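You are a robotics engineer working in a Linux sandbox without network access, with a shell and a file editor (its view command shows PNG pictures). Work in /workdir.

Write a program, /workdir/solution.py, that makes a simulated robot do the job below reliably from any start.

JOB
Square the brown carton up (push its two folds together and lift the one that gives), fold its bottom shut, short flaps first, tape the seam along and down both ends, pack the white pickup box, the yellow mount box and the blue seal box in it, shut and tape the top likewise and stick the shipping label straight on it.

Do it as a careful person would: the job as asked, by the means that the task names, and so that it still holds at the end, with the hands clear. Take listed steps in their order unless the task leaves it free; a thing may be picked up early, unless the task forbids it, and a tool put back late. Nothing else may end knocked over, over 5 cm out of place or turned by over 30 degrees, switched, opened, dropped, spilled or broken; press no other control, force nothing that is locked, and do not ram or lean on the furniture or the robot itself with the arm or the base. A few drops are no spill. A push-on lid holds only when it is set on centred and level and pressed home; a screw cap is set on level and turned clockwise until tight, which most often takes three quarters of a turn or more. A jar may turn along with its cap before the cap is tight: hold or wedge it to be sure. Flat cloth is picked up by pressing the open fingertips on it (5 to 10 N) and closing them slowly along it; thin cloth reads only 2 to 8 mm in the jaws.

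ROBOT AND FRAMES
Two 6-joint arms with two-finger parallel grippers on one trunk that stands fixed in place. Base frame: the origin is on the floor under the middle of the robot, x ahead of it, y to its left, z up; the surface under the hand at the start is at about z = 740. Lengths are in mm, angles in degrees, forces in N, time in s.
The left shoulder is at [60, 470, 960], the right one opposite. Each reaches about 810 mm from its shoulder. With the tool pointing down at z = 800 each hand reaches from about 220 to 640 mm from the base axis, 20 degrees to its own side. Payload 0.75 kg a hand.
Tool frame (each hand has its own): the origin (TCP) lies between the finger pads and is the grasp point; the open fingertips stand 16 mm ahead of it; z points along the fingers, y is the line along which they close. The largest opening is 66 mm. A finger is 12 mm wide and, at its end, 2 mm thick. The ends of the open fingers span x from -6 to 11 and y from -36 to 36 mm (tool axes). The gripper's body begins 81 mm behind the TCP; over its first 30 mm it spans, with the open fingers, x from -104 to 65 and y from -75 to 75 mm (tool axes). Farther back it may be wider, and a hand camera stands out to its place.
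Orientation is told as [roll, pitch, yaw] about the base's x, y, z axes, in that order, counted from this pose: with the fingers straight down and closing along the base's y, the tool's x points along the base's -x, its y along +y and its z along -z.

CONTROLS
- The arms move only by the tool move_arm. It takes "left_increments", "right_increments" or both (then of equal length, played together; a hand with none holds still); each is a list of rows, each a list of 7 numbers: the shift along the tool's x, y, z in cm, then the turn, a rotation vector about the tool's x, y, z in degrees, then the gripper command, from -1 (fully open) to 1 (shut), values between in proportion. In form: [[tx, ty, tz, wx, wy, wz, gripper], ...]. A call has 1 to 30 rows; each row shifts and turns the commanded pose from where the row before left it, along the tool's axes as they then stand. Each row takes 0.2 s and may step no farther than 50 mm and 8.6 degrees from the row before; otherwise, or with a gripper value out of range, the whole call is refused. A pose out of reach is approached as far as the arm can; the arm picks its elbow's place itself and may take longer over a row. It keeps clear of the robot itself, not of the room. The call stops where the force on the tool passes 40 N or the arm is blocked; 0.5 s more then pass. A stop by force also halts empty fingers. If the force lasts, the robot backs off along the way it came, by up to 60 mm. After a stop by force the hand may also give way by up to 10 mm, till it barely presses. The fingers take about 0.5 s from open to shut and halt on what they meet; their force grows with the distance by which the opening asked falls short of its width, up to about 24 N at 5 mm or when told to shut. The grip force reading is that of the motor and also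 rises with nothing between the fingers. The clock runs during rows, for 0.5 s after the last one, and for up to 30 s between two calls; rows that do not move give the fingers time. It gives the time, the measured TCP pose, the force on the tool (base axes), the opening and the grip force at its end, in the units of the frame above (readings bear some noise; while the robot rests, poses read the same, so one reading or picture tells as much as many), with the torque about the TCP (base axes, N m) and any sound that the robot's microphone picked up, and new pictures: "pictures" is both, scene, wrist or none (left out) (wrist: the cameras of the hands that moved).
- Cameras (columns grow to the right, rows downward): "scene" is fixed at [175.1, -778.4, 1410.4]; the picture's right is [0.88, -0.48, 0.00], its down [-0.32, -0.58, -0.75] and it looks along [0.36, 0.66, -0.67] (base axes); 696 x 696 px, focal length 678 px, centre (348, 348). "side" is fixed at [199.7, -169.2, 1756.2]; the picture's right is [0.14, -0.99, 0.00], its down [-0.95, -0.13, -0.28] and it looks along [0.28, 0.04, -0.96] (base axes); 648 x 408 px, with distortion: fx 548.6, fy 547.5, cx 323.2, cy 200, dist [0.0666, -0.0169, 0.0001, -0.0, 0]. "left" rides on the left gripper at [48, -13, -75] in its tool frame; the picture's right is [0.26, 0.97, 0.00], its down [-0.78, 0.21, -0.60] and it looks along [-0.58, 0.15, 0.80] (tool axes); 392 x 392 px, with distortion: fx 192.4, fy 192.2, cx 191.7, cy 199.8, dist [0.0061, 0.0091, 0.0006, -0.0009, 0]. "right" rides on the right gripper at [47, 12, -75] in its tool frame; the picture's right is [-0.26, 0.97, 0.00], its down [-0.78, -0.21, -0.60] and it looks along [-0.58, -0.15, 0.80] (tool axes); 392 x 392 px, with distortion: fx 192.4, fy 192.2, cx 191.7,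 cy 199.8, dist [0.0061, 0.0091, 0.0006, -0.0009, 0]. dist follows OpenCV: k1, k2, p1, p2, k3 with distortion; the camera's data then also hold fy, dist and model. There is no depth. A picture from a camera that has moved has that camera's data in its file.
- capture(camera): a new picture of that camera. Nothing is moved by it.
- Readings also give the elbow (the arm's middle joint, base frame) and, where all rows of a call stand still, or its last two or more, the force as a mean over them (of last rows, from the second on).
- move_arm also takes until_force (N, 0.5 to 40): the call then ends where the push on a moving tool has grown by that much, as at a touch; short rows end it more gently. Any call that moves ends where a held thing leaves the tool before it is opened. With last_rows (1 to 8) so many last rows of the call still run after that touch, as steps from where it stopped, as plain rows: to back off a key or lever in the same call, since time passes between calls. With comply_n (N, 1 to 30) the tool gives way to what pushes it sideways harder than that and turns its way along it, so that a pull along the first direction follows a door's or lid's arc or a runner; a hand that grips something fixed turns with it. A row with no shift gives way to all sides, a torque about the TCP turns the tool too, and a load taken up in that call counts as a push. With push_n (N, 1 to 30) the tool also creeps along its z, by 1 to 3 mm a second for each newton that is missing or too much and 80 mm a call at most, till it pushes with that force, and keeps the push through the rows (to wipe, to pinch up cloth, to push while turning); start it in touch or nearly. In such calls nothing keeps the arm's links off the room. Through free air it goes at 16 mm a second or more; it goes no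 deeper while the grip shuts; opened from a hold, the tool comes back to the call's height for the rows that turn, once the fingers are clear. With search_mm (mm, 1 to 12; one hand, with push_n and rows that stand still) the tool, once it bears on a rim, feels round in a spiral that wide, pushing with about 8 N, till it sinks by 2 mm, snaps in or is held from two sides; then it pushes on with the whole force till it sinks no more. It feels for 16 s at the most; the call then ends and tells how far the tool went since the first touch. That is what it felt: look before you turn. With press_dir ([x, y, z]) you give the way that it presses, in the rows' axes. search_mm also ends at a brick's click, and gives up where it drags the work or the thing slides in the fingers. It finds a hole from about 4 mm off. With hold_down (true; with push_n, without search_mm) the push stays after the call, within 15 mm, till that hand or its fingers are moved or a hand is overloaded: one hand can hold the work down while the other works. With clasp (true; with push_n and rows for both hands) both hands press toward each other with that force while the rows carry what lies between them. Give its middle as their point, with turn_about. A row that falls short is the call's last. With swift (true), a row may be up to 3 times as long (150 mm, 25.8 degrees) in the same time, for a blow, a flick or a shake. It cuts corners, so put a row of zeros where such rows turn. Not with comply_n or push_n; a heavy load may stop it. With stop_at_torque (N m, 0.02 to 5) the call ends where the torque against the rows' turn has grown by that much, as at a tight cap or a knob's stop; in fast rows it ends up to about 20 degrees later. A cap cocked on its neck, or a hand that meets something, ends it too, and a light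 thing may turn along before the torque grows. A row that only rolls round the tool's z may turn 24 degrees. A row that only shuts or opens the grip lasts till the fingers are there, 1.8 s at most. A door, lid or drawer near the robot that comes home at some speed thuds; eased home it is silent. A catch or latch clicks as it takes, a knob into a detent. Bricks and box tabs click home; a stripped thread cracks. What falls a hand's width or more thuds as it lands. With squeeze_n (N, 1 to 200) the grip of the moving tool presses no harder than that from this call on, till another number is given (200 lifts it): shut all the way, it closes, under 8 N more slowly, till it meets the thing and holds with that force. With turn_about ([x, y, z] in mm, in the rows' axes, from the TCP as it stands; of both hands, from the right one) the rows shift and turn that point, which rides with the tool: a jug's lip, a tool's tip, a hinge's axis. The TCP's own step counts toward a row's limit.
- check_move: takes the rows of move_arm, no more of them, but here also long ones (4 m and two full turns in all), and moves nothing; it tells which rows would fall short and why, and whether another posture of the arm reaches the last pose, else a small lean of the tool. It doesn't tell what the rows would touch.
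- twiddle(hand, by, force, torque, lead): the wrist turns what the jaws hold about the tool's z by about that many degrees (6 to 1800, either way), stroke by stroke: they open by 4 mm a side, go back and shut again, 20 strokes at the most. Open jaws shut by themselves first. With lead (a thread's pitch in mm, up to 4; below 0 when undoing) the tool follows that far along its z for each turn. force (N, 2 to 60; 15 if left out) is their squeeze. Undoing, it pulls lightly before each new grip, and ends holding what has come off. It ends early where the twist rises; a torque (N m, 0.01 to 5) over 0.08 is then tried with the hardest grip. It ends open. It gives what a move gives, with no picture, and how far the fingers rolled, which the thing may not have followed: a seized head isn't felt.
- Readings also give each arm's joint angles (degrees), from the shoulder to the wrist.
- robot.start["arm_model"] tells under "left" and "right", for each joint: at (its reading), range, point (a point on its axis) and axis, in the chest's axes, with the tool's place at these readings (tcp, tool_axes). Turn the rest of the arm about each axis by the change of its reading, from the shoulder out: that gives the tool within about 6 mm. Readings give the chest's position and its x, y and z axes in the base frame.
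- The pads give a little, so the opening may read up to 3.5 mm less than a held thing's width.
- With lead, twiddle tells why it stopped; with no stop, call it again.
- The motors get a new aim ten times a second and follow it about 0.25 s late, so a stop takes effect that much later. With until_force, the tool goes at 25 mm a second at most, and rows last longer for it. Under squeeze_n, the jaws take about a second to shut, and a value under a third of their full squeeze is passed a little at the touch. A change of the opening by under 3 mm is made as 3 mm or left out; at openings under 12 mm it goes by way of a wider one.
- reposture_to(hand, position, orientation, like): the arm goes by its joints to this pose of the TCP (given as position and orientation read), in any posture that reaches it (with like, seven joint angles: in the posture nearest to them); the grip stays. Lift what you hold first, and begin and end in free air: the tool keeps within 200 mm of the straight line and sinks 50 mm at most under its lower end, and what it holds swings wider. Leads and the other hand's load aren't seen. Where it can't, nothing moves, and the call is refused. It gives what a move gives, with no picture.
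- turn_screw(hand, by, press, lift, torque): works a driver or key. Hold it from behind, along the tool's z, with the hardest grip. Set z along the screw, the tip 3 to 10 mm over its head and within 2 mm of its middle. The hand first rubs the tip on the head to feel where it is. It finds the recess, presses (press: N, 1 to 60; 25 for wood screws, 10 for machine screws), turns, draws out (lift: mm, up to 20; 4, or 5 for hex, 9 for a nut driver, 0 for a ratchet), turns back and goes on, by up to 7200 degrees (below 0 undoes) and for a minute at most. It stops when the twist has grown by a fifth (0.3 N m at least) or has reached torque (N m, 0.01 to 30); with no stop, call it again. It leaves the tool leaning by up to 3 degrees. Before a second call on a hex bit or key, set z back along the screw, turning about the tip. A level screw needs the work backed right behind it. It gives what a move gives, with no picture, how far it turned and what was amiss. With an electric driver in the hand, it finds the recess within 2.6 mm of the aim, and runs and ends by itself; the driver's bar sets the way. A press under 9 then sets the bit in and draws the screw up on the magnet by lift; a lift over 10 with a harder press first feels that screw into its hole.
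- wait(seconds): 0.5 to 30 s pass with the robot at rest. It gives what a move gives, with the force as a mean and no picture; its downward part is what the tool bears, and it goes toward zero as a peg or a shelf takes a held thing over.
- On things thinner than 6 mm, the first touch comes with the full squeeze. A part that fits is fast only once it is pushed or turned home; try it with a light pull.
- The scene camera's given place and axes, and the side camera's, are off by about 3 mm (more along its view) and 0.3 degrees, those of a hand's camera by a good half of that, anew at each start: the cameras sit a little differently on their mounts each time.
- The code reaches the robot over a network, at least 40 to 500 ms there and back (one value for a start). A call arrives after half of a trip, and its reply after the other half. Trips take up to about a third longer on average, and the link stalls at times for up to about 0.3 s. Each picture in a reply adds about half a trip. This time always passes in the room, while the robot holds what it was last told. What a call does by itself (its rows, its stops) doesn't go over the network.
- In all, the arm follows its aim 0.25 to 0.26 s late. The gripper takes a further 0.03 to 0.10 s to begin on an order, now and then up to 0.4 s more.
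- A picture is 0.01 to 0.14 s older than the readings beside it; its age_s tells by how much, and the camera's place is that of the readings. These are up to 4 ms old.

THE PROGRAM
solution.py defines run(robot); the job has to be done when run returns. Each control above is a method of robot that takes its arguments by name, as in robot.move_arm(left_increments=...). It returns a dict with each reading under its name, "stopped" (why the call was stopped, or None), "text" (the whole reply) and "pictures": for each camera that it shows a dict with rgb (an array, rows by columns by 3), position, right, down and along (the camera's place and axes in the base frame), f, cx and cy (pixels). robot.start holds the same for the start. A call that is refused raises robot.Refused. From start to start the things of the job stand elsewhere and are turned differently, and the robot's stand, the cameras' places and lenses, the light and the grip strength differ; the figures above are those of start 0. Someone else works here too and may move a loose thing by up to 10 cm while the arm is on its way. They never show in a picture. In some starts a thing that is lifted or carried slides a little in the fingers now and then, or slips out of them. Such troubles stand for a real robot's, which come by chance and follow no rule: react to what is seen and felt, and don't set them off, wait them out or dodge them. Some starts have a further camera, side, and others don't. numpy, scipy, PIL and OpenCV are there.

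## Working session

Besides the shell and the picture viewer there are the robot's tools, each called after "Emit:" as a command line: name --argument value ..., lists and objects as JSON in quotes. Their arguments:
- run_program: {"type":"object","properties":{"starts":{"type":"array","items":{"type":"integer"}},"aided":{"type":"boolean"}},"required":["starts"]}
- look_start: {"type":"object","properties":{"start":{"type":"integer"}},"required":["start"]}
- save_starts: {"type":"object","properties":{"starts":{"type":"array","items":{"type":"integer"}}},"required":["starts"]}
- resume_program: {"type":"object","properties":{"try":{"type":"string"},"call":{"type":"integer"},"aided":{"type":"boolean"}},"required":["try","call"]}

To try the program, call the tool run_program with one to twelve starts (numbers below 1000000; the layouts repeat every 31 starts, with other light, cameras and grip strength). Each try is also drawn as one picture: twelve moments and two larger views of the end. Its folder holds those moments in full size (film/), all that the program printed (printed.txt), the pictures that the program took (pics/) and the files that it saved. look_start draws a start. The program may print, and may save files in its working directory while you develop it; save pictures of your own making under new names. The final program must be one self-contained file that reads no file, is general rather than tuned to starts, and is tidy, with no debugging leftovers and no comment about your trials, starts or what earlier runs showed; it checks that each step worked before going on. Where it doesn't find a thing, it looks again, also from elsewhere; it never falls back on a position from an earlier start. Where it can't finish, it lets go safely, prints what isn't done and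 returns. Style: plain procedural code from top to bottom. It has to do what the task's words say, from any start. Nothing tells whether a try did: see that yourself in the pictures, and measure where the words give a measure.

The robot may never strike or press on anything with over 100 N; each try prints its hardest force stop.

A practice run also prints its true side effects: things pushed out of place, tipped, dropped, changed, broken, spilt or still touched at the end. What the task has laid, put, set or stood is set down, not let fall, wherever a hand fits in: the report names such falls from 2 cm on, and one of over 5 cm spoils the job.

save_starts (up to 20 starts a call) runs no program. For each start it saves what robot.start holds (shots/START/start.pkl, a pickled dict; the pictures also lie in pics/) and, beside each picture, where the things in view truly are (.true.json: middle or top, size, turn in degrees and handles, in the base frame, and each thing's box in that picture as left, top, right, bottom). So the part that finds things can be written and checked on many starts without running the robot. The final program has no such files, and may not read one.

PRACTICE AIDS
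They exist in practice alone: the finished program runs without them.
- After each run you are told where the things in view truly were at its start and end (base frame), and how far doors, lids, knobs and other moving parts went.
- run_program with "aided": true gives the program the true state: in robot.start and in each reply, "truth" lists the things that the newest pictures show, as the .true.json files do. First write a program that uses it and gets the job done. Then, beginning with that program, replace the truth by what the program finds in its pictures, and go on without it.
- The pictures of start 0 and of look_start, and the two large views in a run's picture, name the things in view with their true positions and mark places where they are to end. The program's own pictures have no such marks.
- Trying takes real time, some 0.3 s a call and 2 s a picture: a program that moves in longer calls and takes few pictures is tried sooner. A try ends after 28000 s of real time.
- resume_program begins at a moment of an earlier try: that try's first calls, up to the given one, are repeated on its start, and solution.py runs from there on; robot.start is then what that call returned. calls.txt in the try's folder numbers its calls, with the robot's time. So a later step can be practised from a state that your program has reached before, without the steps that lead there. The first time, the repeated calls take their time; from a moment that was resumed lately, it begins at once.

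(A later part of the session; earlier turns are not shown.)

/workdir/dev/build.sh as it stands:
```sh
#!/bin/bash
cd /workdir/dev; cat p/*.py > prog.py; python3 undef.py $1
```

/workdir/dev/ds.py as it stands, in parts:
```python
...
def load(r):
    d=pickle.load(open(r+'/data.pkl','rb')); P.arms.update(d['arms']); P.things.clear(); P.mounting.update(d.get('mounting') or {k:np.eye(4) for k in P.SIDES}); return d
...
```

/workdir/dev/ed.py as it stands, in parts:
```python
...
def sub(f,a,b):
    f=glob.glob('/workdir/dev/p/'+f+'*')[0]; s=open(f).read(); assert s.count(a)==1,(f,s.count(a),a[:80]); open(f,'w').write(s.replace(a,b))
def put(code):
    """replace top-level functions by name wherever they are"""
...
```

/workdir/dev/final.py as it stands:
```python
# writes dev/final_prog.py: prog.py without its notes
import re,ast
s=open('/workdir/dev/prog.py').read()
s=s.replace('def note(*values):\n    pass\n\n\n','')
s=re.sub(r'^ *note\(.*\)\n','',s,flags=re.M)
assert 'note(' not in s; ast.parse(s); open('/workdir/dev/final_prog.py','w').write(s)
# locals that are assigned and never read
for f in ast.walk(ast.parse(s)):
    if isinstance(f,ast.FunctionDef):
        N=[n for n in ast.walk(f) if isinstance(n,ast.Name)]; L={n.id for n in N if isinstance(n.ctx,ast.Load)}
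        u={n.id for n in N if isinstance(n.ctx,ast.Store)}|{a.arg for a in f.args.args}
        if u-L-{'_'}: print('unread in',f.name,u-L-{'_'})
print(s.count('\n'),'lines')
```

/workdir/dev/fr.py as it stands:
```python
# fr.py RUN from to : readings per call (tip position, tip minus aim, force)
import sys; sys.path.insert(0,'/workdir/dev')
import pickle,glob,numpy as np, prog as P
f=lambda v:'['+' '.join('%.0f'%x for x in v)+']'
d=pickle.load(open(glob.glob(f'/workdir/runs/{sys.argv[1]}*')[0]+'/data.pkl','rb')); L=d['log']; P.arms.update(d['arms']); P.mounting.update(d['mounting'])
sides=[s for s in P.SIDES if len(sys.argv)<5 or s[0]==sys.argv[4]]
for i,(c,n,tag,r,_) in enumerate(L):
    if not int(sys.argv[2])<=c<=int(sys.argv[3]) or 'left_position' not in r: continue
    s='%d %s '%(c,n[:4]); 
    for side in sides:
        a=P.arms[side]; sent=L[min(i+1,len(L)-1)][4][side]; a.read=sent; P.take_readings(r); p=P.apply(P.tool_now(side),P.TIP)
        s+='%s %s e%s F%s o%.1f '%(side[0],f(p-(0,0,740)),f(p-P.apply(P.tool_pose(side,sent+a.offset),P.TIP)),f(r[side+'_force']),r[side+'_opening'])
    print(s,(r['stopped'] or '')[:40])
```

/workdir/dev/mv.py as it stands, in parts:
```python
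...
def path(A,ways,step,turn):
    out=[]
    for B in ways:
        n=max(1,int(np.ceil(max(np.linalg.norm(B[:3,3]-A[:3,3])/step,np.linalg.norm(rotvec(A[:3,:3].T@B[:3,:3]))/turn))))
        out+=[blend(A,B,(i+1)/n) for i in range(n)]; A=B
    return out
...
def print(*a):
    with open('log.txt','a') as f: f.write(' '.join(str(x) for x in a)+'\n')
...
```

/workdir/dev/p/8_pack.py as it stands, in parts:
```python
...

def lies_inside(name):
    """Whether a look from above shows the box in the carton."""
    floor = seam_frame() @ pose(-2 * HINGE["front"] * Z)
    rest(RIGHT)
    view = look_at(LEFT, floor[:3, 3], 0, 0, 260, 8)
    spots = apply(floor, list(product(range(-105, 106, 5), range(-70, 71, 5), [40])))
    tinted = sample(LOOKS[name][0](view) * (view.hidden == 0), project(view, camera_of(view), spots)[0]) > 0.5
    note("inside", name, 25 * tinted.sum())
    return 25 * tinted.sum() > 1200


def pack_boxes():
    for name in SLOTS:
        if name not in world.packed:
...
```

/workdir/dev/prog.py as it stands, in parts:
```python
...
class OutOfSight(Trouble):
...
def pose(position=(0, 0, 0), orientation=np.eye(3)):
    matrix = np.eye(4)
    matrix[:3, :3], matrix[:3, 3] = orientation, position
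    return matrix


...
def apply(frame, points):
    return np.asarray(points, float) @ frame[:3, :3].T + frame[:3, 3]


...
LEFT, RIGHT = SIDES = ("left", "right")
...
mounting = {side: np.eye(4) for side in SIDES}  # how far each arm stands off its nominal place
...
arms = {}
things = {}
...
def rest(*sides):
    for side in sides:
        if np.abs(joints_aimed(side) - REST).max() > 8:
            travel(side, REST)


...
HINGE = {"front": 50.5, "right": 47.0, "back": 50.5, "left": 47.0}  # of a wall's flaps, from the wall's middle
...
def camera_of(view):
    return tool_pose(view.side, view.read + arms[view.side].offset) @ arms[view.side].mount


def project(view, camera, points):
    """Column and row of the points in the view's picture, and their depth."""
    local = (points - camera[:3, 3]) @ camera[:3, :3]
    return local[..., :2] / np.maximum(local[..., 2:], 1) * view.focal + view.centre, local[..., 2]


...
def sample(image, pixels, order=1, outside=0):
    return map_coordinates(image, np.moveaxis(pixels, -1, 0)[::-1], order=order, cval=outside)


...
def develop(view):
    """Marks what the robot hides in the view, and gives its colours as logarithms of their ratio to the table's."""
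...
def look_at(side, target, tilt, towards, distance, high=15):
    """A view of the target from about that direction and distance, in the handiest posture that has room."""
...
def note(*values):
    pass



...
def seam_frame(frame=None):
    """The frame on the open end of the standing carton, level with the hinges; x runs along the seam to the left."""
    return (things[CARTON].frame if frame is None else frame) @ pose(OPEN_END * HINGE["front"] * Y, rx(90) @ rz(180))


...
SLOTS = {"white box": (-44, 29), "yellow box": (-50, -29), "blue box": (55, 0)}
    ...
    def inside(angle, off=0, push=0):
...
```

```bash
cd /workdir; python3 dev/fr.py 094_start120 462 478; cat runs/094_start120/printed.txt | tail; python3 -c "
import cv2,numpy as np
a=cv2.imread('/workdir/runs/094_start120/s0465_trouble.jpg'); b=cv2.imread('/workdir/runs/094_start120/s0498_brown_carton.jpg'); cv2.imwrite('/tmp/a.png',np.hstack([a,b]))"
```

```text
462 move l [330 -73 349] e[-19 -9 7] F[-4 -1 -2] o21.6 r [427 52 192] e[4 9 42] F[2 1 4] o66.0  
463 move l [332 -75 345] e[-20 -8 4] F[-9 12 -9] o21.6 r [427 52 192] e[4 9 42] F[1 2 3] o66.0  
464 move l [295 -125 388] e[-0 2 4] F[-5 21 -13] o21.6 r [427 52 193] e[4 9 42] F[1 1 4] o66.0  
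466 move l [295 -124 388] e[-0 1 -0] F[-2 13 -10] o21.6 r [427 52 193] e[4 9 42] F[1 0 5] o66.0  
467 move l [294 -124 389] e[-0 1 1] F[-3 16 -12] o21.6 r [429 56 225] e[2 3 32] F[9 8 -2] o66.0  
468 move l [293 -123 429] e[-2 2 1] F[-4 15 -12] o21.6 r [429 56 226] e[2 4 33] F[10 8 -2] o66.0  
469 move l [295 -138 428] e[0 0 0] F[-4 15 -11] o21.6 r [429 56 226] e[2 4 34] F[-3 -2 -1] o66.0  stopped in row 2 (left hand): the force 
470 move l [299 -144 427] e[0 0 0] F[1 -5 0] o21.6 r [429 56 226] e[2 4 34] F[-2 -2 -1] o66.0  stopped in row 3 (left hand): the force 
471 move l [299 -136 509] e[-0 9 22] F[0 -1 -6] o21.6 r [429 56 226] e[2 4 34] F[-2 -2 -1] o66.0  
472 move l [300 -140 499] e[1 4 12] F[6 -25 7] o21.6 r [435 26 239] e[3 2 18] F[13 14 -1] o66.0  
473 move l [300 -140 500] e[1 5 13] F[6 -24 7] o21.6 r [431 24 298] e[-0 -0 17] F[1 2 -6] o66.0  
474 move l [300 -140 500] e[1 5 13] F[5 -22 6] o21.6 r [429 20 367] e[-2 -3 27] F[-15 -13 -7] o66.0  
475 move l [300 -139 501] e[0 5 14] F[6 -18 5] o21.6 r [354 -453 418] e[1 -7 1] F[8 1 5] o66.0  
476 repo l [300 -139 501] e[0 5 15] F[5 -19 4] o21.6 r [349 -448 418] e[-4 -1 1] F[-6 -1 -9] o66.0  
477 move l [505 231 316] e[206 375 -171] F[14 -6 -2] o21.6 r [349 -448 419] e[-4 -1 2] F[-3 -1 -3] o66.0  
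478 move l [474 340 119] e[3 -4 5] F[-0 1 1] o21.6 r [349 -448 420] e[-4 -1 3] F[-3 0 -3] o66.0  
```

View /tmp/a.png

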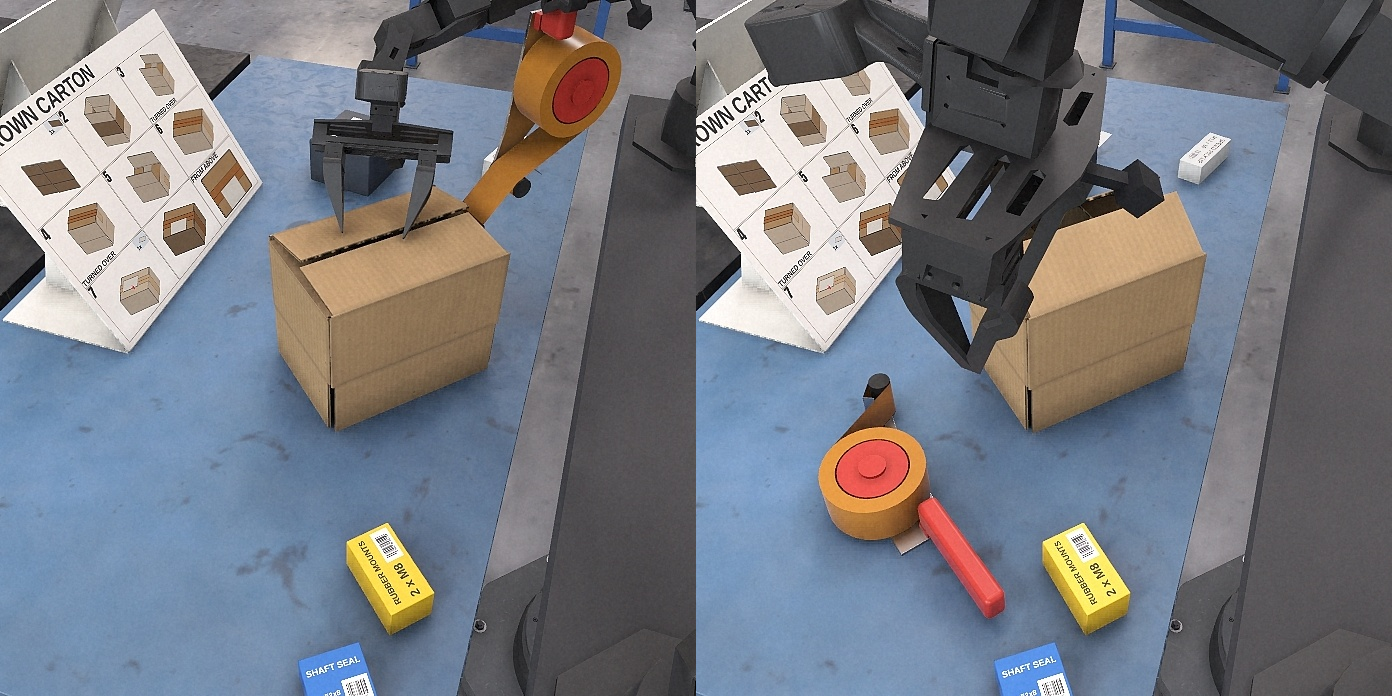

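```bash
cd /workdir; cat dev/p/3_survey.py
```

```text
# ---------------------------------------------------------------- finding the things

WORKSPACE = (130, -720), (800, 640)
UNSEEN = [cuboid((0, -900, 700), (900, 900, 830)), cuboid((590, -900, 700), (900, 900, 1010))]


def gun_stencil(x, y):
    out = np.minimum(np.hypot(x - 37, y - 7.5) - 38, np.maximum(np.abs(x + 86) - 65, np.abs(y + 20) - 12))
    return out < 0, (out >= 0) & (out < 14)


def leaflet_stencil(x, y):
    inside = (np.abs(x - 30) < 30) & (np.abs(y) < 210)
    return inside, (np.abs(x - 15) < 45) & (np.abs(y) < 240) & ~inside


def box_look(name, tint):
    """The sides of a box may lie in deep shadow, so that only its top has the tint."""
    length, width, height = BOXES[name]
    top = cuboid((-length / 2, -width / 2, height - 0.5), (length / 2, width / 2, height))
    return tint, height, oblong(length, width, 12), [[top], SHAPES[name]], range(-90, 90, 6)


# Of each thing: its tint, the height and the stencil of that tint from above, the tinted shapes and its turns.
LOOKS = {FEEDER: (white, 75, oblong(114, 76, 14), [[LABEL]], range(-90, 90, 5)),
         GUN: (red, 48, gun_stencil, [GUN_RED], range(-180, 180, 4)),
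         **{name: box_look(name, tint) for name, tint in zip(BOXES, (white, yellow, blue))}}


def footprint(frame, solids):
    return cv2.convexHull(corners(placed(frame, solids)).reshape(-1, 3)[:, :2].astype(np.float32))[:, 0]


def blot(evidence, points, but=()):
    """The evidence without the cells on which known things stand."""
    evidence, cell = evidence.copy(), points[1, 0, 0] - points[0, 0, 0]
    for name, thing in things.items():
        if name not in but and thing.frame is not None:
            for part in [thing.solids] if name == CARTON else ([solid] for solid in thing.solids):
                cells = (footprint(thing.frame, part) - points[0, 0, :2]) / cell
                cv2.fillConvexPoly(evidence, np.round(cells[:, ::-1]).astype(np.int32), 0)
    return evidence


def locate(name, views, area=WORKSPACE, least_support=0.55):
    """The frame of a thing that the views show within the area, or None."""
    tint, height, stencil, shapes, yaws = LOOKS[name]
    evidence, points = from_above(views, tint, TABLE + height, area, 3)
    in_reach = np.min([np.linalg.norm((points - shoulder)[..., :2], axis=2) for shoulder in SHOULDER.values()], 0) < 720
    evidence, found = blot(evidence * in_reach, points, [name]), []

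    def with_stickers(view):
        return np.maximum(tint(view), white(view)) if name in BOXES else tint(view)

    def shape(values):
        return placed(shifted(on_table(*values[:3]), values[3] * Z), solids)

    for _ in range(3):
        guess, merit = best_place(evidence, points, stencil, 175 if name == GUN else 80, yaws)
        evidence = evidence * (np.linalg.norm(points[..., :2] - guess[:2], axis=2) > 45)
        for turn, solids in product((0, -14, 14), shapes) if merit > 0.25 else ():
            values, support, in_sight = fit_shape(views, with_stickers, shape, [*guess + (0, 0, turn), 0],
                                                  np.array([5, 5, 5, 2]), reaches=(8, 5, 3, 2.5))
            if support >= least_support and in_sight > 25:
                found.append((merit + support, *values[:3]))
            if support > 0.85:
                break
    note(name, np.array(max(found)[1:]) if found else np.zeros(3), max(found)[0] if found else 0.0)
    return on_table(*max(found)[1:]) if found else None


def look_at(side, target, tilt, towards, distance, high=15):
    """A view of the target from about that direction and distance, in the handiest posture that has room."""
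    solids, choice = obstacles(), []
    for lean, turn, roll, back in product((0, 12, -12, 25), (0, 25, -25), range(-135, 181, 45), (0, 50)):
        joints = joints_for(side, gaze(target, tilt + lean, towards + turn, roll, distance + back, high))
        if margin(joints) > 6 and joints[2] > 15:
            cost = abs(lean) + abs(turn) * sin(abs(tilt)) + back / 4 + np.abs(joints - joints_aimed(side)).max() / 12
            choice.append((cost, joints))
    for _, joints in sorted(choice, key=lambda entry: entry[0]):
        if clearance(side, [joints], solids) > 30:
            return view_from(side, joints)
    raise OutOfSight(f"the {side} hand finds no place to look from")


def side_of(point):
    return LEFT if point[1] > 0 else RIGHT


def sweep(side, spots):
    rest(OTHER[side])
    views = []
    for x, y, tilt, roll in spots:
        goal = gaze(np.array([x, -SIGN[side] * y, TABLE]), tilt, 0, SIGN[side] * roll, 350)
        if room_for([{side: goal}]) > 15:
            views.append(view_from(side, goal))
    return views


def survey():
    """Views of the whole table within reach."""
    spots = (240, 520, -10, 0), (420, 500, 8, 20), (620, 380, 25, 0), (460, 150, 15, 0), (250, 220, -8, -20)
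    return sweep(LEFT, spots) + sweep(RIGHT, spots)


def second_survey():
    """Views of the table from elsewhere."""
    spots = (330, 600, 0, 80), (560, 520, 20, -70), (330, 380, 0, -80), (560, 220, 22, 60), (330, 90, 5, 70)
    return sweep(RIGHT, spots) + sweep(LEFT, spots)


def calibration_views(side, target, count=7):
    """Views of the target from postures that differ as much as they can."""
    rest(OTHER[side])
    solids, choice = obstacles(), []
    for tilt, turn, roll, distance in product((5, 25, 45), range(-60, 61, 30), range(-135, 181, 45), (190, 280)):
        joints = joints_for(side, gaze(target, tilt, bearing(target - SHOULDER[side]) + turn, roll, distance))
        if margin(joints) > 12 and joints[2] > 25 and joints[4] > 20 and clearance(side, [joints], solids) > 50:
            choice.append(joints)
    weight, chosen = np.array([3, 3, 2, 1.2, 1.2, 0.6]), [np.median(choice, axis=0)]
    for _ in range(count):
        chosen.append(max(choice, key=lambda joints: min(norm((joints - other) * weight) for other in chosen)))
    return [view_from(side, joints) for joints in sorted(chosen[1:], key=lambda joints: joints[5])]


def spot_flat_carton(views):
    evidence, points = from_above(views, lambda view: 2 * brown(view) - 0.5, TABLE + 8, WORKSPACE, 8)
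    stencil = oblong(LONG + SHORT, 2 * (HINGE["front"] + FLAP), 40)
    place, merit = best_place(evidence, points, stencil, 290, range(-180, 0, 4))
    return place if merit > 0.35 else None


def calibrate(views, place):
    """Finds the errors of the joints' readings and of the cameras' and arms' mounts from the flat carton's outline."""
    boxes = corners(FLAT_SHAPE)

    def scene(values):
        for side, own in zip(SIDES, values[3:].reshape(2, -1)):
            arms[side].offset, arms[side].mount = own[:6], arms[side].lens @ pose(own[6:9], rotation(own[9:12]))
            mounting[side] = pose(own[12:15]) @ turned(rotation([*own[15:], 0]), SHOULDER[side])
        return [camera_of(view) for view in views], apply(on_table(*values[:3]), boxes)

    spread = np.array([25, 25, 6] + 2 * ([4] * 6 + [1.5] * 3 + [0.2] * 3 + [2.5] * 3 + [0.4] * 2))
    values, support, _ = fit(views, brown, scene, [*place] + [0] * 34, spread, reaches=(30, 20, 12, 6, 3, 2.5))
    scene(values)
    return values[:3], support


def slot_first(views, place):
    """The flat carton's place, turned so that the slots of its upper layer lie on the side of its negative x."""
    def dark(x):
        slots = apply(on_table(*place), [(x, y, 3 * CARD) for y in (-105, -90, -75, 75, 90, 105)])
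        shades = []
        for view in views:
            pixels = project(view, camera_of(view), slots)[0]
            shades += list(sample(view.red, pixels)[sample(view.hidden, pixels, 0, 1) == 0])
        return -np.median(shades)
    return place if dark((SHORT - LONG) / 2) > dark((LONG - SHORT) / 2) else place + (0, 0, 180)


def find_table(views):
    """Notes the outline of the table's top, and the leaflet that stands on it."""
    evidence, points = from_above(views, tabletop, TABLE, ((100, -800), (880, 800)), 5)
    top = cv2.morphologyEx((evidence > 0.5).astype(np.uint8), cv2.MORPH_OPEN, np.ones((5, 5), np.uint8))
    _, parts, sizes, _ = cv2.connectedComponentsWithStats(top)
    top = np.isin(parts, 1 + np.flatnonzero(sizes[1:, cv2.CC_STAT_AREA] > 1500))
    world.table = cv2.convexHull(points[top][:, :2].astype(np.float32))
    covered = np.zeros(top.shape)
    cv2.fillConvexPoly(covered, cv2.convexHull(np.argwhere(top)[:, ::-1].astype(np.int32)), 1)
    place, merit = best_place(blot(covered * (1 - evidence), points), points, leaflet_stencil, 250, range(-40, 41, 2))
    note(LEAFLET, place, merit)
    if merit > 0.6:
        things[LEAFLET] = SimpleNamespace(frame=on_table(*place), solids=SHAPES[LEAFLET])


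def inside_table(point):
    return cv2.pointPolygonTest(world.table, (float(point[0]), float(point[1])), True)


def find_things():
    things.clear()
    for side, arm in arms.items():
        arm.offset, arm.mount, mounting[side] = np.zeros(6), arm.lens, np.eye(4)
    things["unseen"] = SimpleNamespace(frame=np.eye(4), solids=UNSEEN)
    views = survey()
    if spot_flat_carton(views) is None:
        views += second_survey()
    place = spot_flat_carton(views)
    if place is None:
        raise Trouble("the flat carton is not in sight")
    for side in (RIGHT, LEFT):
        views += calibration_views(side, np.array([*place[:2], TABLE]))
    place, support = calibrate(views, place)
    note("calibrated", place, support)
    if support < 0.85:
        raise Trouble("the views of the flat carton do not agree")
    views = [develop(view) for view in views]
    del things["unseen"]
    things[CARTON] = SimpleNamespace(upright=False, skew=FLAT, flaps={}, others=[])
    set_carton(slot_first(views, place))
    for name in LOOKS:
        things[name] = SimpleNamespace(frame=None, solids=SHAPES[name])
    for name in (FEEDER, GUN):
        things[name].frame = locate(name, views, least_support=0.3)
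    find_table(views)
    for name in BOXES:
        things[name].frame = locate(name, views, least_support=0.15)
    for name in LOOKS:
        if things[name].frame is None:
            search(name)
    for name in BOXES:
        side = side_of(things[name].frame[:2, 3])
        rest(OTHER[side])
        inspect(name, side)


def search(name):
    views = []
    for look in (second_survey, survey):
        views += look()
        frame = locate(name, views, least_support=0.15 if name in BOXES else 0.3)
        if frame is not None:
            things[name].frame = frame
            return
    raise Trouble(f"the {name} is not in sight")


def inspect(name, side):
    """Looks at a thing from just above, or from elsewhere if glare hides it, and follows it up if it has been moved."""
    thing, ways = things[name], ((5, 0, 0), (30, 0, 60), (28, 80, 40), (28, -80, 40), (-15, 0, 80))
    distance = 190 if name == GUN else 120
    for attempt, (tilt, turn, back) in enumerate(2 * ways):
        if attempt == len(ways):
            search(name)
        for _ in range(3):
            middle, frame = apply(thing.frame, LOOKS[name][1] * Z), None
            with suppress(OutOfSight):
                view = look_at(side, middle, tilt, bearing(middle - SHOULDER[side]) + turn, distance + back)
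                frame = locate(name, [view], (middle[:2] - 290, middle[:2] + 290))
            if frame is None:
                break
            thing.frame = frame
            if norm(frame[:2, 3] - middle[:2]) < 25:
                return
    raise Trouble(f"the {name} is not clearly seen")


def note(*values):
    pass
```

```bash
cd /workdir; sed -n 1,140p dev/p/2_vision.py
```

```text
# ---------------------------------------------------------------- seeing

FINGER_SECTIONS = (17, (-7, 11), 4), (-20, (-21, 20), 20), (-50, (-34, 31), 28), (-62, (-30, 30), 28)
FINGER_SHADE = np.array([(x, y, z) for z, xs, thickness in FINGER_SECTIONS for x in xs for y in (-1, thickness)], float)


def camera_in(picture):
    return pose(picture["position"], np.column_stack([picture[axis] for axis in ("right", "down", "along")]))


def camera_of(view):
    return tool_pose(view.side, view.read + arms[view.side].offset) @ arms[view.side].mount


def project(view, camera, points):
    """Column and row of the points in the view's picture, and their depth."""
    local = (points - camera[:3, 3]) @ camera[:3, :3]
    return local[..., :2] / np.maximum(local[..., 2:], 1) * view.focal + view.centre, local[..., 2]


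def paint(view, camera, bodies, scale=1):
    """Where the view shows the convex bodies, each given by its corners."""
    image = np.zeros(np.multiply(view.rgb.shape[:2], scale), np.uint8)
    for body in bodies:
        pixels, depth = project(view, camera, body)
        if (depth > 6).sum() > 2:
            pixels = np.clip((pixels[depth > 6] + 0.5) * scale - 0.5, -3000, 3000)
            cv2.fillConvexPoly(image, cv2.convexHull(np.round(pixels * 8).astype(np.int32)), 1, shift=3)
    return image


def sample(image, pixels, order=1, outside=0):
    return map_coordinates(image, np.moveaxis(pixels, -1, 0)[::-1], order=order, cval=outside)


def snapshot(side):
    picture = ask("capture", camera=side)["pictures"][side]
    arm, other = arms[side], OTHER[side]
    read = joints_for(side, mounting[side] @ camera_in(picture) @ inverse(arm.lens), arm.read)
    view = SimpleNamespace(side=side, read=arm.read.copy() if read is None else read,
                           focal=np.array([picture["f"], picture.get("fy", picture["f"])]),
                           centre=np.array([picture["cx"], picture["cy"]]) - 0.5)
    matrix = np.vstack([np.column_stack([np.diag(view.focal), view.centre]), Z])
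    distortion = np.asarray(picture.get("dist", np.zeros(5)), float)
    view.rgb = cv2.undistort(np.ascontiguousarray(picture["rgb"]), matrix, distortion)
    view.opening, view.other = arm.opening, (arms[other].read.copy(), arms[other].opening)
    return develop(view)


def develop(view):
    """Marks what the robot hides in the view, and gives its colours as logarithms of their ratio to the table's."""
    other = OTHER[view.side]
    tool, points, _ = chain(other, view.other[0] + arms[other].offset)
    limbs = [point + 28 * CORNERS for link in (1, 2) for point in np.linspace(points[link], points[link + 1], 8)]
    stand = corners([cuboid((60, y, 790), (170, y + 100, 825)) for y in range(-600, 600, 100)])
    hidden = paint(view, camera_of(view), [apply(tool, hand_points(view.other[1])), *limbs, *stand])
    finger = FINGER_SHADE + Y * view.opening / 2
    hidden |= paint(view, arms[view.side].lens, [finger, finger * (1, -1, 1)])
    view.hidden = cv2.dilate(hidden | (view.rgb.max(2) == 0).astype(np.uint8), np.ones((9, 9), np.uint8))
    view.hidden[:3] = view.hidden[-3:] = view.hidden[:, :3] = view.hidden[:, -3:] = 1
    view.colour = gaussian_filter(view.rgb.astype(np.float32), (0.6, 0.6, 0))
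    bluish = (brown(view) < -0.6) & (view.hidden == 0)
    table = np.median(view.colour[bluish], axis=0) if bluish.sum() > 1500 else np.array([105, 135, 175])
    view.red, view.green, view.blue = np.moveaxis(np.log((view.colour + 20) / (table + 20)).astype(np.float32), 2, 0)
    return view


def brown(view):
    red, green, blue = np.moveaxis(view.colour, 2, 0)
    return (red - blue) / (red + green + blue + 150) / 0.12


def unprinted(score):
    return cv2.morphologyEx(score, cv2.MORPH_CLOSE, cv2.getStructuringElement(cv2.MORPH_ELLIPSE, (5, 5)))


def white(view):
    return unprinted(np.minimum(view.red / 0.55, (view.blue + 0.15) / 0.3))


def yellow(view):
    red, green, blue = np.moveaxis(view.colour, 2, 0)
    bleached = np.minimum((green - blue - 10) / 20, (green - red + 20) / 10)
    return unprinted(np.maximum((2.2 * view.green - 1.2 * view.red - view.blue) / 0.25, np.minimum(bleached, 1.2)))


def blue(view):
    bleached = np.minimum((view.green - view.red - 0.03) / 0.12, (view.colour[..., 2] - 225) / 12)
    return unprinted(np.maximum((1.7 * view.blue - 0.7 * view.red) / 0.25, np.minimum(bleached, 1.2)))


def red(view):
    return (view.red + view.blue - 2 * view.green - 0.15) / 0.4


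def tabletop(view):
    return np.minimum((0.22 - np.abs(view.red - view.blue)) / 0.08, (view.green + 0.6) / 0.1)


def gaze(target, tilt, towards, roll, distance, high=15):
    """The tool pose that has the target this high over the fingers, in the part of the picture that they leave free."""
    return leaning(target, tilt, towards, roll, at=np.array([high, 0, distance]))


def view_from(side, goal):
    travel(side, goal)
    return snapshot(side)


def outline(view, camera, boxes, spacing=5):
    """Points on the outline that the boxes have in the view, as weights on their corners, and the outward normals."""
    first, second = ((np.arange(len(boxes))[:, None] * 8 + end).ravel() for end in EDGES.T)
    ends = boxes.reshape(-1, 3)
    counts = (np.linalg.norm(ends[first] - ends[second], axis=1) / spacing).astype(int)
    share = np.concatenate([(np.arange(count) + 0.5) / max(count, 1) for count in counts])[:, None]
    first, second = np.repeat(first, counts), np.repeat(second, counts)
    points = ends[first] * (1 - share) + ends[second] * share
    pixels, depth = project(view, camera, points)
    along = project(view, camera, points + (ends[second] - ends[first]) * 0.01)[0] - pixels
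    normals = along[:, ::-1] * (1, -1) / (np.linalg.norm(along, axis=1, keepdims=True) + 1e-9)
    filled = paint(view, camera, boxes, 2)
    ahead, behind = (sum(sample(filled, (pixels + way * step * normals) * 2 + 0.5, 0, 1) for step in (0.9, 4)) > 0
                     for way in (1, -1))
    keep = (ahead != behind) & (depth > 20) & (sample(view.hidden, pixels, 0, 1) == 0)
    return (first[keep], second[keep], share[keep]), (normals * np.where(ahead, -1, 1)[:, None])[keep]


def spots_on(boxes, weights):
    first, second, share = weights
    ends = boxes.reshape(-1, 3)
    return ends[first] * (1 - share) + ends[second] * share


def edges_near(view, score, pixels, normals, reach):
    """The place along each normal where the score falls most steeply, and whether there is such an edge."""
    steps = np.arange(-reach - 1.5, reach + 1.51, 0.5)
    lines = pixels[:, None] + steps[:, None] * normals[:, None]
    fall = gaussian_filter(-2 * np.gradient(sample(score, lines), axis=1), (0, 1))
    fall *= sample(view.hidden, lines, 0, 1) == 0
```

```bash
cd /workdir; cat dev/full_in.py; ls -la runs/094_*/data.pkl | head -3; cat > /tmp/ex.py <<'E'
import sys,glob,pickle; sys.path.insert(0,'/workdir/dev')
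import numpy as np, cv2, prog as P
out=[]
for dd in sorted(glob.glob('/workdir/runs/094_*')):
    d=pickle.load(open(dd+'/data.pkl','rb'))
    vs=[v for v in d['views'] if v.tag=='lies_inside']
    out.append(dict(name=dd[-3:],views=vs,arms=d['arms'],mounting=d['mounting'],things=d['things']))
    print(dd,len(vs),[v.call for v in vs])
pickle.dump(out,open('/workdir/data/inside.pk','wb'))
rows=[]
ims=[o['views'][-1].rgb for o in out]
cv2.imwrite('/tmp/a.png',np.vstack([np.hstack(ims[i:i+4]) for i in (0,4,8)])[...,::-1])
E
python3 /tmp/ex.py
```

```text
import sys; sys.path.insert(0,'/workdir/dev')
from h import *
_pack=P.pack
def pack(name):
    _pack(name)
    try:
        if name!='yellow box':
            for n in (P.BOXES if name=='blue box' else [name]): P.lies_inside(n)
    except P.Trouble as e: log('inside failed',str(e))
P.pack=pack
@guard
def run(robot):
    D['scene']={P.CARTON,'held','packed','peeled','laid','tape'}
    P.wake(robot); steps(0); scene('end')
-rw-r--r-- 1 agent agent 46345703 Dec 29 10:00 runs/094_start113/data.pkl
-rw-r--r-- 1 agent agent 51110363 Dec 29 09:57 runs/094_start114/data.pkl
-rw-r--r-- 1 agent agent 51194773 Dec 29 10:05 runs/094_start120/data.pkl
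/workdir/runs/094_start113 4 [566, 621, 624, 627]
/workdir/runs/094_start114 4 [695, 745, 748, 751]
/workdir/runs/094_start120 4 [761, 815, 818, 821]
/workdir/runs/094_start125 4 [608, 663, 666, 669]
/workdir/runs/094_start131 4 [591, 661, 664, 667]
/workdir/runs/094_start132 4 [690, 743, 746, 749]
/workdir/runs/094_start138 4 [597, 650, 653, 656]
/workdir/runs/094_start143 4 [619, 672, 675, 678]
/workdir/runs/094_start48 4 [623, 674, 677, 680]
/workdir/runs/094_start53 4 [599, 656, 659, 662]
/workdir/runs/094_start54 4 [586, 643, 646, 649]
/workdir/runs/094_start60 4 [641, 694, 697, 700]
```

View /tmp/a.png

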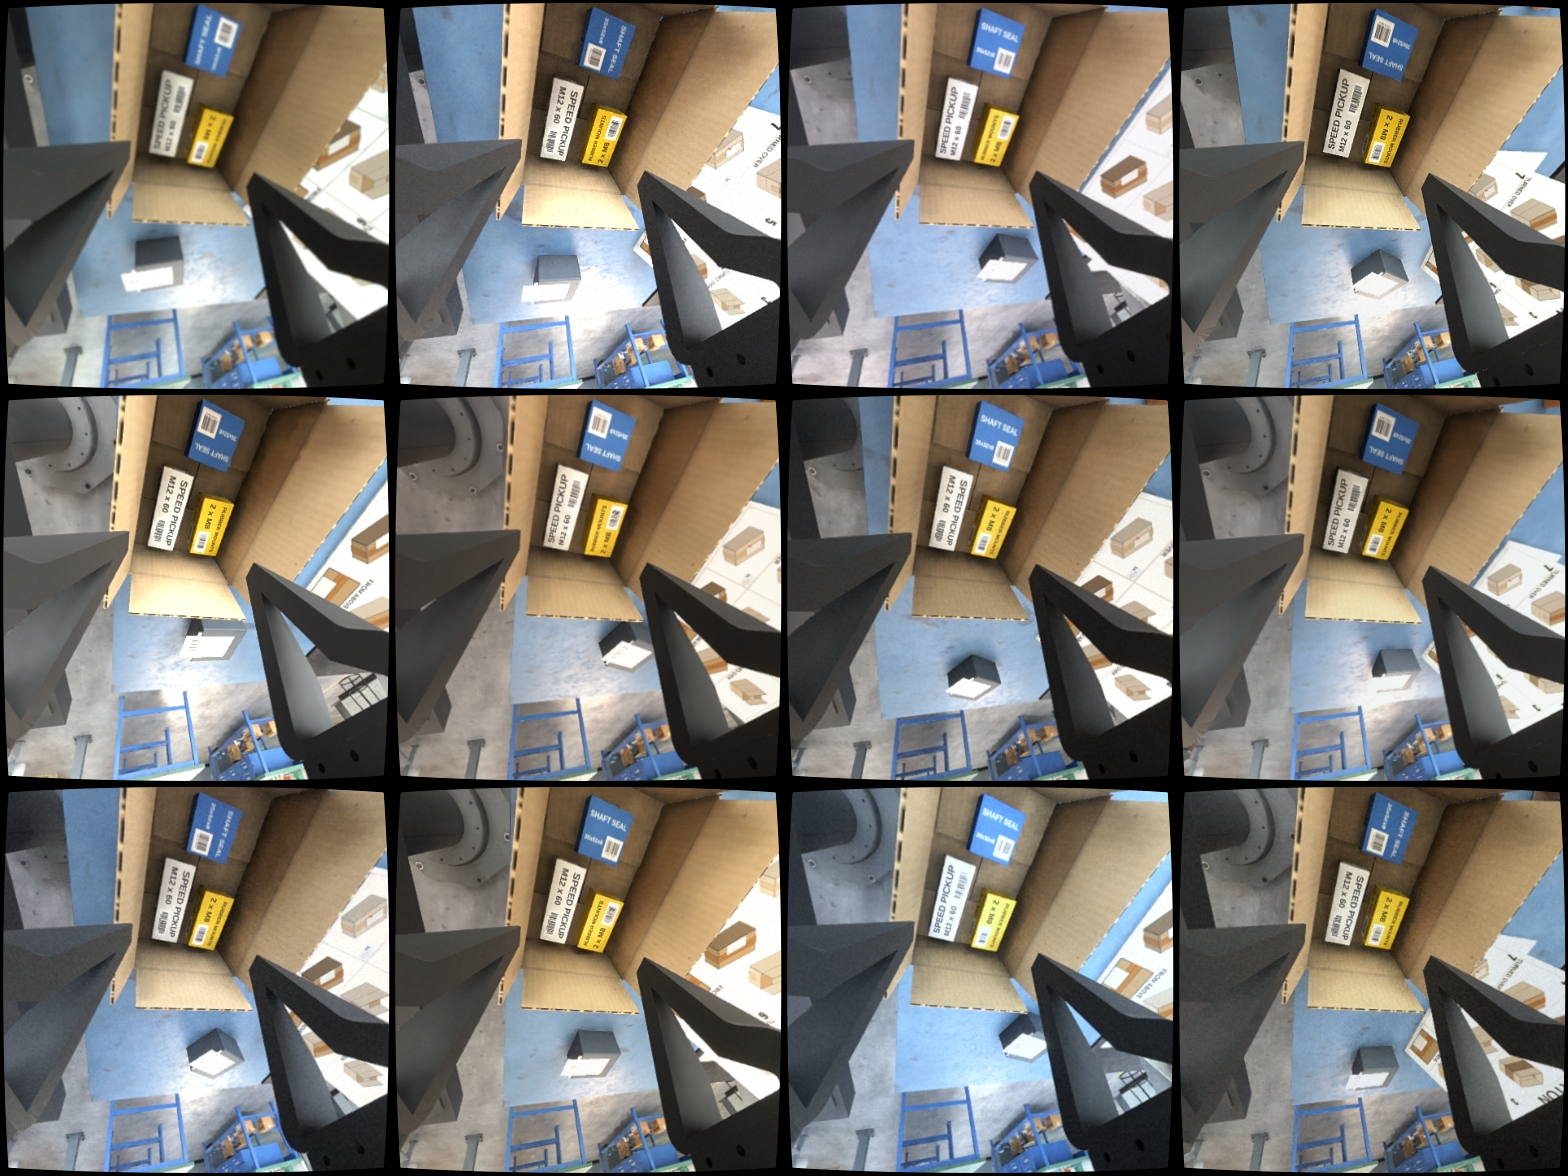

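```bash
cd /workdir; cat > /tmp/ex2.py <<'E'
import sys,glob,pickle; sys.path.insert(0,'/workdir/dev')
import numpy as np, cv2, prog as P
from itertools import product
np.set_printoptions(suppress=True,precision=2,linewidth=200)
for o in pickle.load(open('/workdir/data/inside.pk','rb')):
    P.arms.update(o['arms']); P.mounting.update(o['mounting'])
    s=o['name']+' '
    for v in (o['views'][0],o['views'][-1]):
        P.things[P.CARTON]=v.carton; P.develop(v)
        floor=P.seam_frame()@P.pose(-2*P.HINGE['front']*P.Z)
        g=np.array(list(product(range(-105,106,5),range(-70,71,5),[35])))
        px=P.project(v,P.camera_of(v),P.apply(floor,g))[0]
        u=P.sample(v.red-v.blue,px); w=P.sample(v.green-v.blue,px); hid=P.sample(v.hidden,px,0,1)>0; gr=P.sample(v.green-v.red,px)
        if v is o['views'][-1]:
            for n,(x,y) in P.SLOTS.items():
                m=(np.abs(g[:,0]-x)<22)&(np.abs(g[:,1]-y)<14); s+=' %s u%.2f g%.2f'%(n[0],np.median(u[m]),np.median(gr[m]))
        else:
            m=(g[:,0]>30); s+=' card u%s g%s'%(np.percentile(u[m],[2,50,98]),np.percentile(gr[m],[2,50,98]))
        s+=' [W%d Y%d B%d h%d]'%(25*((u>0.25)&(u<0.75)&~hid).sum(),25*((u>1.55)&~hid).sum(),25*((u<0)&~hid).sum(),25*hid.sum())
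    print(s)
E
python3 /tmp/ex2.py
```

```text
113  card u[0.72 0.77 0.92] g[-0.43 -0.35 -0.34] [W14075 Y0 B0 h0] w u0.46 g-0.22 y u1.56 g-0.37 b u-0.15 g0.06 [W10275 Y1975 B2350 h2750]
114  card u[0.75 0.83 0.94] g[-0.43 -0.39 -0.35] [W9675 Y0 B0 h700] w u0.47 g-0.23 y u1.79 g-0.37 b u-0.13 g0.05 [W8950 Y3600 B1925 h2150]
120  card u[0.7  0.75 0.9 ] g[-0.42 -0.34 -0.32] [W23450 Y0 B0 h500] w u0.42 g-0.18 y u1.30 g-0.29 b u-0.15 g0.08 [W10125 Y525 B2525 h1875]
125  card u[0.75 0.82 0.95] g[-0.43 -0.38 -0.35] [W9225 Y0 B0 h500] w u0.45 g-0.24 y u1.67 g-0.38 b u-0.31 g0.13 [W11950 Y2725 B2400 h2600]
131  card u[0.72 0.82 0.92] g[-0.44 -0.39 -0.34] [W14475 Y0 B0 h550] w u0.46 g-0.23 y u1.45 g-0.33 b u-0.18 g0.07 [W7350 Y3200 B2150 h2100]
132  card u[0.75 0.81 0.97] g[-0.45 -0.37 -0.35] [W8600 Y0 B0 h0] w u0.64 g-0.32 y u1.59 g-0.44 b u-0.08 g0.02 [W6025 Y4150 B1725 h2475]
138  card u[0.73 0.78 0.94] g[-0.44 -0.35 -0.34] [W13800 Y0 B0 h1025] w u0.53 g-0.26 y u1.34 g-0.36 b u-0.19 g0.10 [W7000 Y925 B2025 h2425]
143  card u[0.76 0.82 0.93] g[-0.43 -0.37 -0.35] [W10050 Y0 B0 h475] w u0.45 g-0.21 y u1.57 g-0.35 b u-0.29 g0.15 [W10000 Y3150 B2200 h1925]
t48  card u[0.73 0.8  0.96] g[-0.44 -0.37 -0.34] [W11475 Y0 B0 h0] w u0.48 g-0.24 y u1.53 g-0.37 b u-0.05 g-0.01 [W9675 Y1575 B2150 h2475]
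t53  card u[0.74 0.81 0.98] g[-0.45 -0.36 -0.34] [W9300 Y0 B0 h25] w u0.65 g-0.31 y u1.39 g-0.36 b u0.05 g-0.02 [W5725 Y3125 B1675 h2025]
t54  card u[0.65 0.69 0.89] g[-0.42 -0.33 -0.3 ] [W28050 Y0 B0 h425] w u0.38 g-0.19 y u0.85 g-0.20 b u-0.17 g0.10 [W18775 Y0 B2350 h2700]
t60  card u[0.71 0.79 0.92] g[-0.42 -0.35 -0.32] [W15275 Y0 B0 h0] w u0.39 g-0.19 y u1.28 g-0.29 b u-0.06 g0.02 [W11225 Y900 B2500 h1950]
```

```bash
cd /workdir; cat > /tmp/ex2.py <<'E'
import sys,glob,pickle; sys.path.insert(0,'/workdir/dev')
import numpy as np, cv2, prog as P
from itertools import product
np.set_printoptions(suppress=True,precision=2,linewidth=200)
for o in pickle.load(open('/workdir/data/inside.pk','rb')):
    P.arms.update(o['arms']); P.mounting.update(o['mounting'])
    s=o['name']+' '
    for v in (o['views'][0],o['views'][-1]):
        P.things[P.CARTON]=v.carton; P.develop(v)
        floor=P.seam_frame()@P.pose(-2*P.HINGE['front']*P.Z)
        g=np.array(list(product(range(-105,106,5),range(-70,71,5),[35])))
        px=P.project(v,P.camera_of(v),P.apply(floor,g))[0]
        u=P.sample(np.log((v.colour[...,2]+5)/(v.colour[...,0]+5)),px); hid=P.sample(v.hidden,px,0,1)>0; u-=np.median(u[~hid])
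        if v is o['views'][-1]:
            for n,(x,y) in P.SLOTS.items():
                m=(np.abs(g[:,0]-x)<22)&(np.abs(g[:,1]-y)<14); s+=' %s %.2f'%(n[0],np.median(u[m]))
        else:
            m=(g[:,0]>30)&~hid; s+=' card %s'%(np.percentile(u[m],[0,2,50,98,100]))
        s+=' [W%d Y%d B%d h%d]'%(25*((u>0.3)&(u<0.9)&~hid).sum(),25*((u<-0.5)&~hid).sum(),25*((u>1)&~hid).sum(),25*hid.sum())
    print(s)
E
python3 /tmp/ex2.py
```

```text
113  card [-0.32 -0.27 -0.02  0.02  0.04] [W4600 Y0 B0 h0] w 0.39 y -0.87 b 1.07 [W6325 Y4975 B2050 h2750]
114  card [-0.38 -0.28 -0.05  0.03  0.06] [W4575 Y0 B0 h700] w 0.41 y -1.13 b 1.09 [W6650 Y4850 B1850 h2150]
120  card [-0.28 -0.25 -0.01  0.02  0.04] [W4400 Y0 B0 h500] w 0.41 y -0.56 b 1.04 [W5900 Y4825 B2100 h1875]
125  card [-0.28 -0.25 -0.03  0.03  0.13] [W4575 Y0 B0 h500] w 0.39 y -1.02 b 1.27 [W6025 Y4650 B2300 h2600]
131  card [-0.35 -0.28 -0.06  0.09  0.1 ] [W4600 Y0 B0 h550] w 0.47 y -0.64 b 1.22 [W6050 Y4425 B2200 h2100]
132  card [-0.32 -0.3  -0.02  0.02  0.08] [W4400 Y0 B0 h0] w 0.46 y -0.60 b 1.26 [W6050 Y4800 B2325 h2475]
138  card [-0.33 -0.3  -0.02  0.01  0.03] [W4450 Y0 B0 h1025] w 0.45 y -0.47 b 1.25 [W6575 Y4475 B2050 h2425]
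143  card [-0.48 -0.32 -0.03  0.04  0.07] [W4500 Y0 B0 h475] w 0.44 y -0.91 b 1.30 [W6750 Y4500 B2100 h1925]
t48  card [-0.34 -0.31 -0.03  0.04  0.13] [W4475 Y0 B0 h0] w 0.38 y -0.80 b 0.96 [W5975 Y4400 B2025 h2475]
t53  card [-0.36 -0.33 -0.03  0.06  0.07] [W4400 Y0 B0 h25] w 0.47 y -0.34 b 1.13 [W5850 Y3475 B2350 h2025]
t54  card [-0.32 -0.3  -0.01  0.02  0.05] [W4200 Y0 B0 h425] w 0.30 y -0.20 b 0.91 [W4500 Y1800 B1575 h2700]
t60  card [-0.39 -0.33 -0.04  0.04  0.09] [W5000 Y0 B0 h0] w 0.46 y -0.55 b 0.96 [W6475 Y4575 B2025 h1950]
```

```bash
cd /workdir/dev; cat ed.py; cat > /tmp/e.py <<'E'
from ed import *
put('''def lies_inside(name):
    """Whether a look from above shows the box in the carton: each box is bluer than the card by its own amount."""
    least, most = {"white box": (0.25, 0.8), "yellow box": (-9, -0.45), "blue box": (0.8, 9)}[name]
    floor = seam_frame() @ pose(-2 * HINGE["front"] * Z)
    rest(RIGHT)
    view = look_at(LEFT, floor[:3, 3], 0, 0, 260, 8)
    pixels = project(view, camera_of(view), apply(floor, list(product(range(-105, 106, 5), range(-70, 71, 5), [35]))))[0]
    pixels = pixels[sample(view.hidden, pixels, 0, 1) == 0]
    hue = sample(np.log((view.colour[..., 2] + 5) / (view.colour[..., 0] + 5)), pixels)
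    hue -= np.median(hue)
    note("inside", name, 25 * ((least < hue) & (hue < most)).sum())
    return ((least < hue) & (hue < most)).sum() > 35
''')
sub('8','''    pixels = project(view, camera_of(view), apply(floor, list(product(range(-105, 106, 5), range(-70, 71, 5), [35]))))[0]
''','''    spots = apply(floor, list(product(range(-105, 106, 5), range(-70, 71, 5), [35])))
    pixels = project(view, camera_of(view), spots)[0]
''')
E
PYTHONPATH=. python3 /tmp/e.py; ./build.sh x; grep -n "def lies_inside" -A16 p/8_pack.py
```

```text
import re,glob
def sub(f,a,b):
    f=glob.glob('/workdir/dev/p/'+f+'*')[0]; s=open(f).read(); assert s.count(a)==1,(f,s.count(a),a[:80]); open(f,'w').write(s.replace(a,b))
def put(code):
    """replace top-level functions by name wherever they are"""
    for part in re.split(r'\n\n\n(?=def )',code.strip('\n')):
        name=re.match(r'def (\w+)',part).group(1); hit=0
        for f in sorted(glob.glob('/workdir/dev/p/*.py')):
            s=open(f).read(); m=re.search(r'^def %s\(.*?\n(?=\n*(?:[^\s)]|\Z))'%name,s,re.S|re.M)
            if m: open(f,'w').write(s[:m.start()]+part.rstrip('\n')+'\n'+s[m.end():]); hit+=1; last=f; prev=name
        if not hit:
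            s=open(last).read(); m=re.search(r'^def %s\(.*?\n(?=\n*(?:[^\s)]|\Z))'%prev,s,re.S|re.M); open(last,'w').write(s[:m.end()]+'\n\n'+part.rstrip('\n')+'\n'+s[m.end():]); prev=name
def drop(name):
    for f in sorted(glob.glob('/workdir/dev/p/*.py')):
        s=open(f).read(); m=re.search(r'^def %s\(.*?\n(?=[^\s)]|\Z)'%name,s,re.S|re.M)
        if m: open(f,'w').write(s[:m.start()]+s[m.end():])
unused ['box_look', 'run', 'standing']
long []
90:def lies_inside(name):
91-    """Whether a look from above shows the box in the carton: each box is bluer than the card by its own amount."""
92-    least, most = {"white box": (0.25, 0.8), "yellow box": (-9, -0.45), "blue box": (0.8, 9)}[name]
93-    floor = seam_frame() @ pose(-2 * HINGE["front"] * Z)
94-    rest(RIGHT)
95-    view = look_at(LEFT, floor[:3, 3], 0, 0, 260, 8)
96-    spots = apply(floor, list(product(range(-105, 106, 5), range(-70, 71, 5), [35])))
97-    pixels = project(view, camera_of(view), spots)[0]
98-    pixels = pixels[sample(view.hidden, pixels, 0, 1) == 0]
99-    hue = sample(np.log((view.colour[..., 2] + 5) / (view.colour[..., 0] + 5)), pixels)
100-    hue -= np.median(hue)
101-    note("inside", name, 25 * ((least < hue) & (hue < most)).sum())
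102-    return ((least < hue) & (hue < most)).sum() > 35
103-
104-
105-def pack_boxes():
106-    for name in SLOTS:
```

```bash
cd /workdir/dev; ./dall 2>&1 | tail -25; python3 final.py; cp final_prog.py ../solution.py; cp final_prog.py ../bak/final_095.py; cp -r p ../bak/p_095; wc ../solution.py; python3 -c "import ast;ast.parse(open('/workdir/solution.py').read())"; grep -n "note\b\|open(\|pickle" ../solution.py | head
```

```text
ok: 0 1 4 5 7 8 9 10 11 12 15 16 20 21 22 23 24 25 26 28 30
2345 lines
  2345  13433 104232 ../solution.py
```

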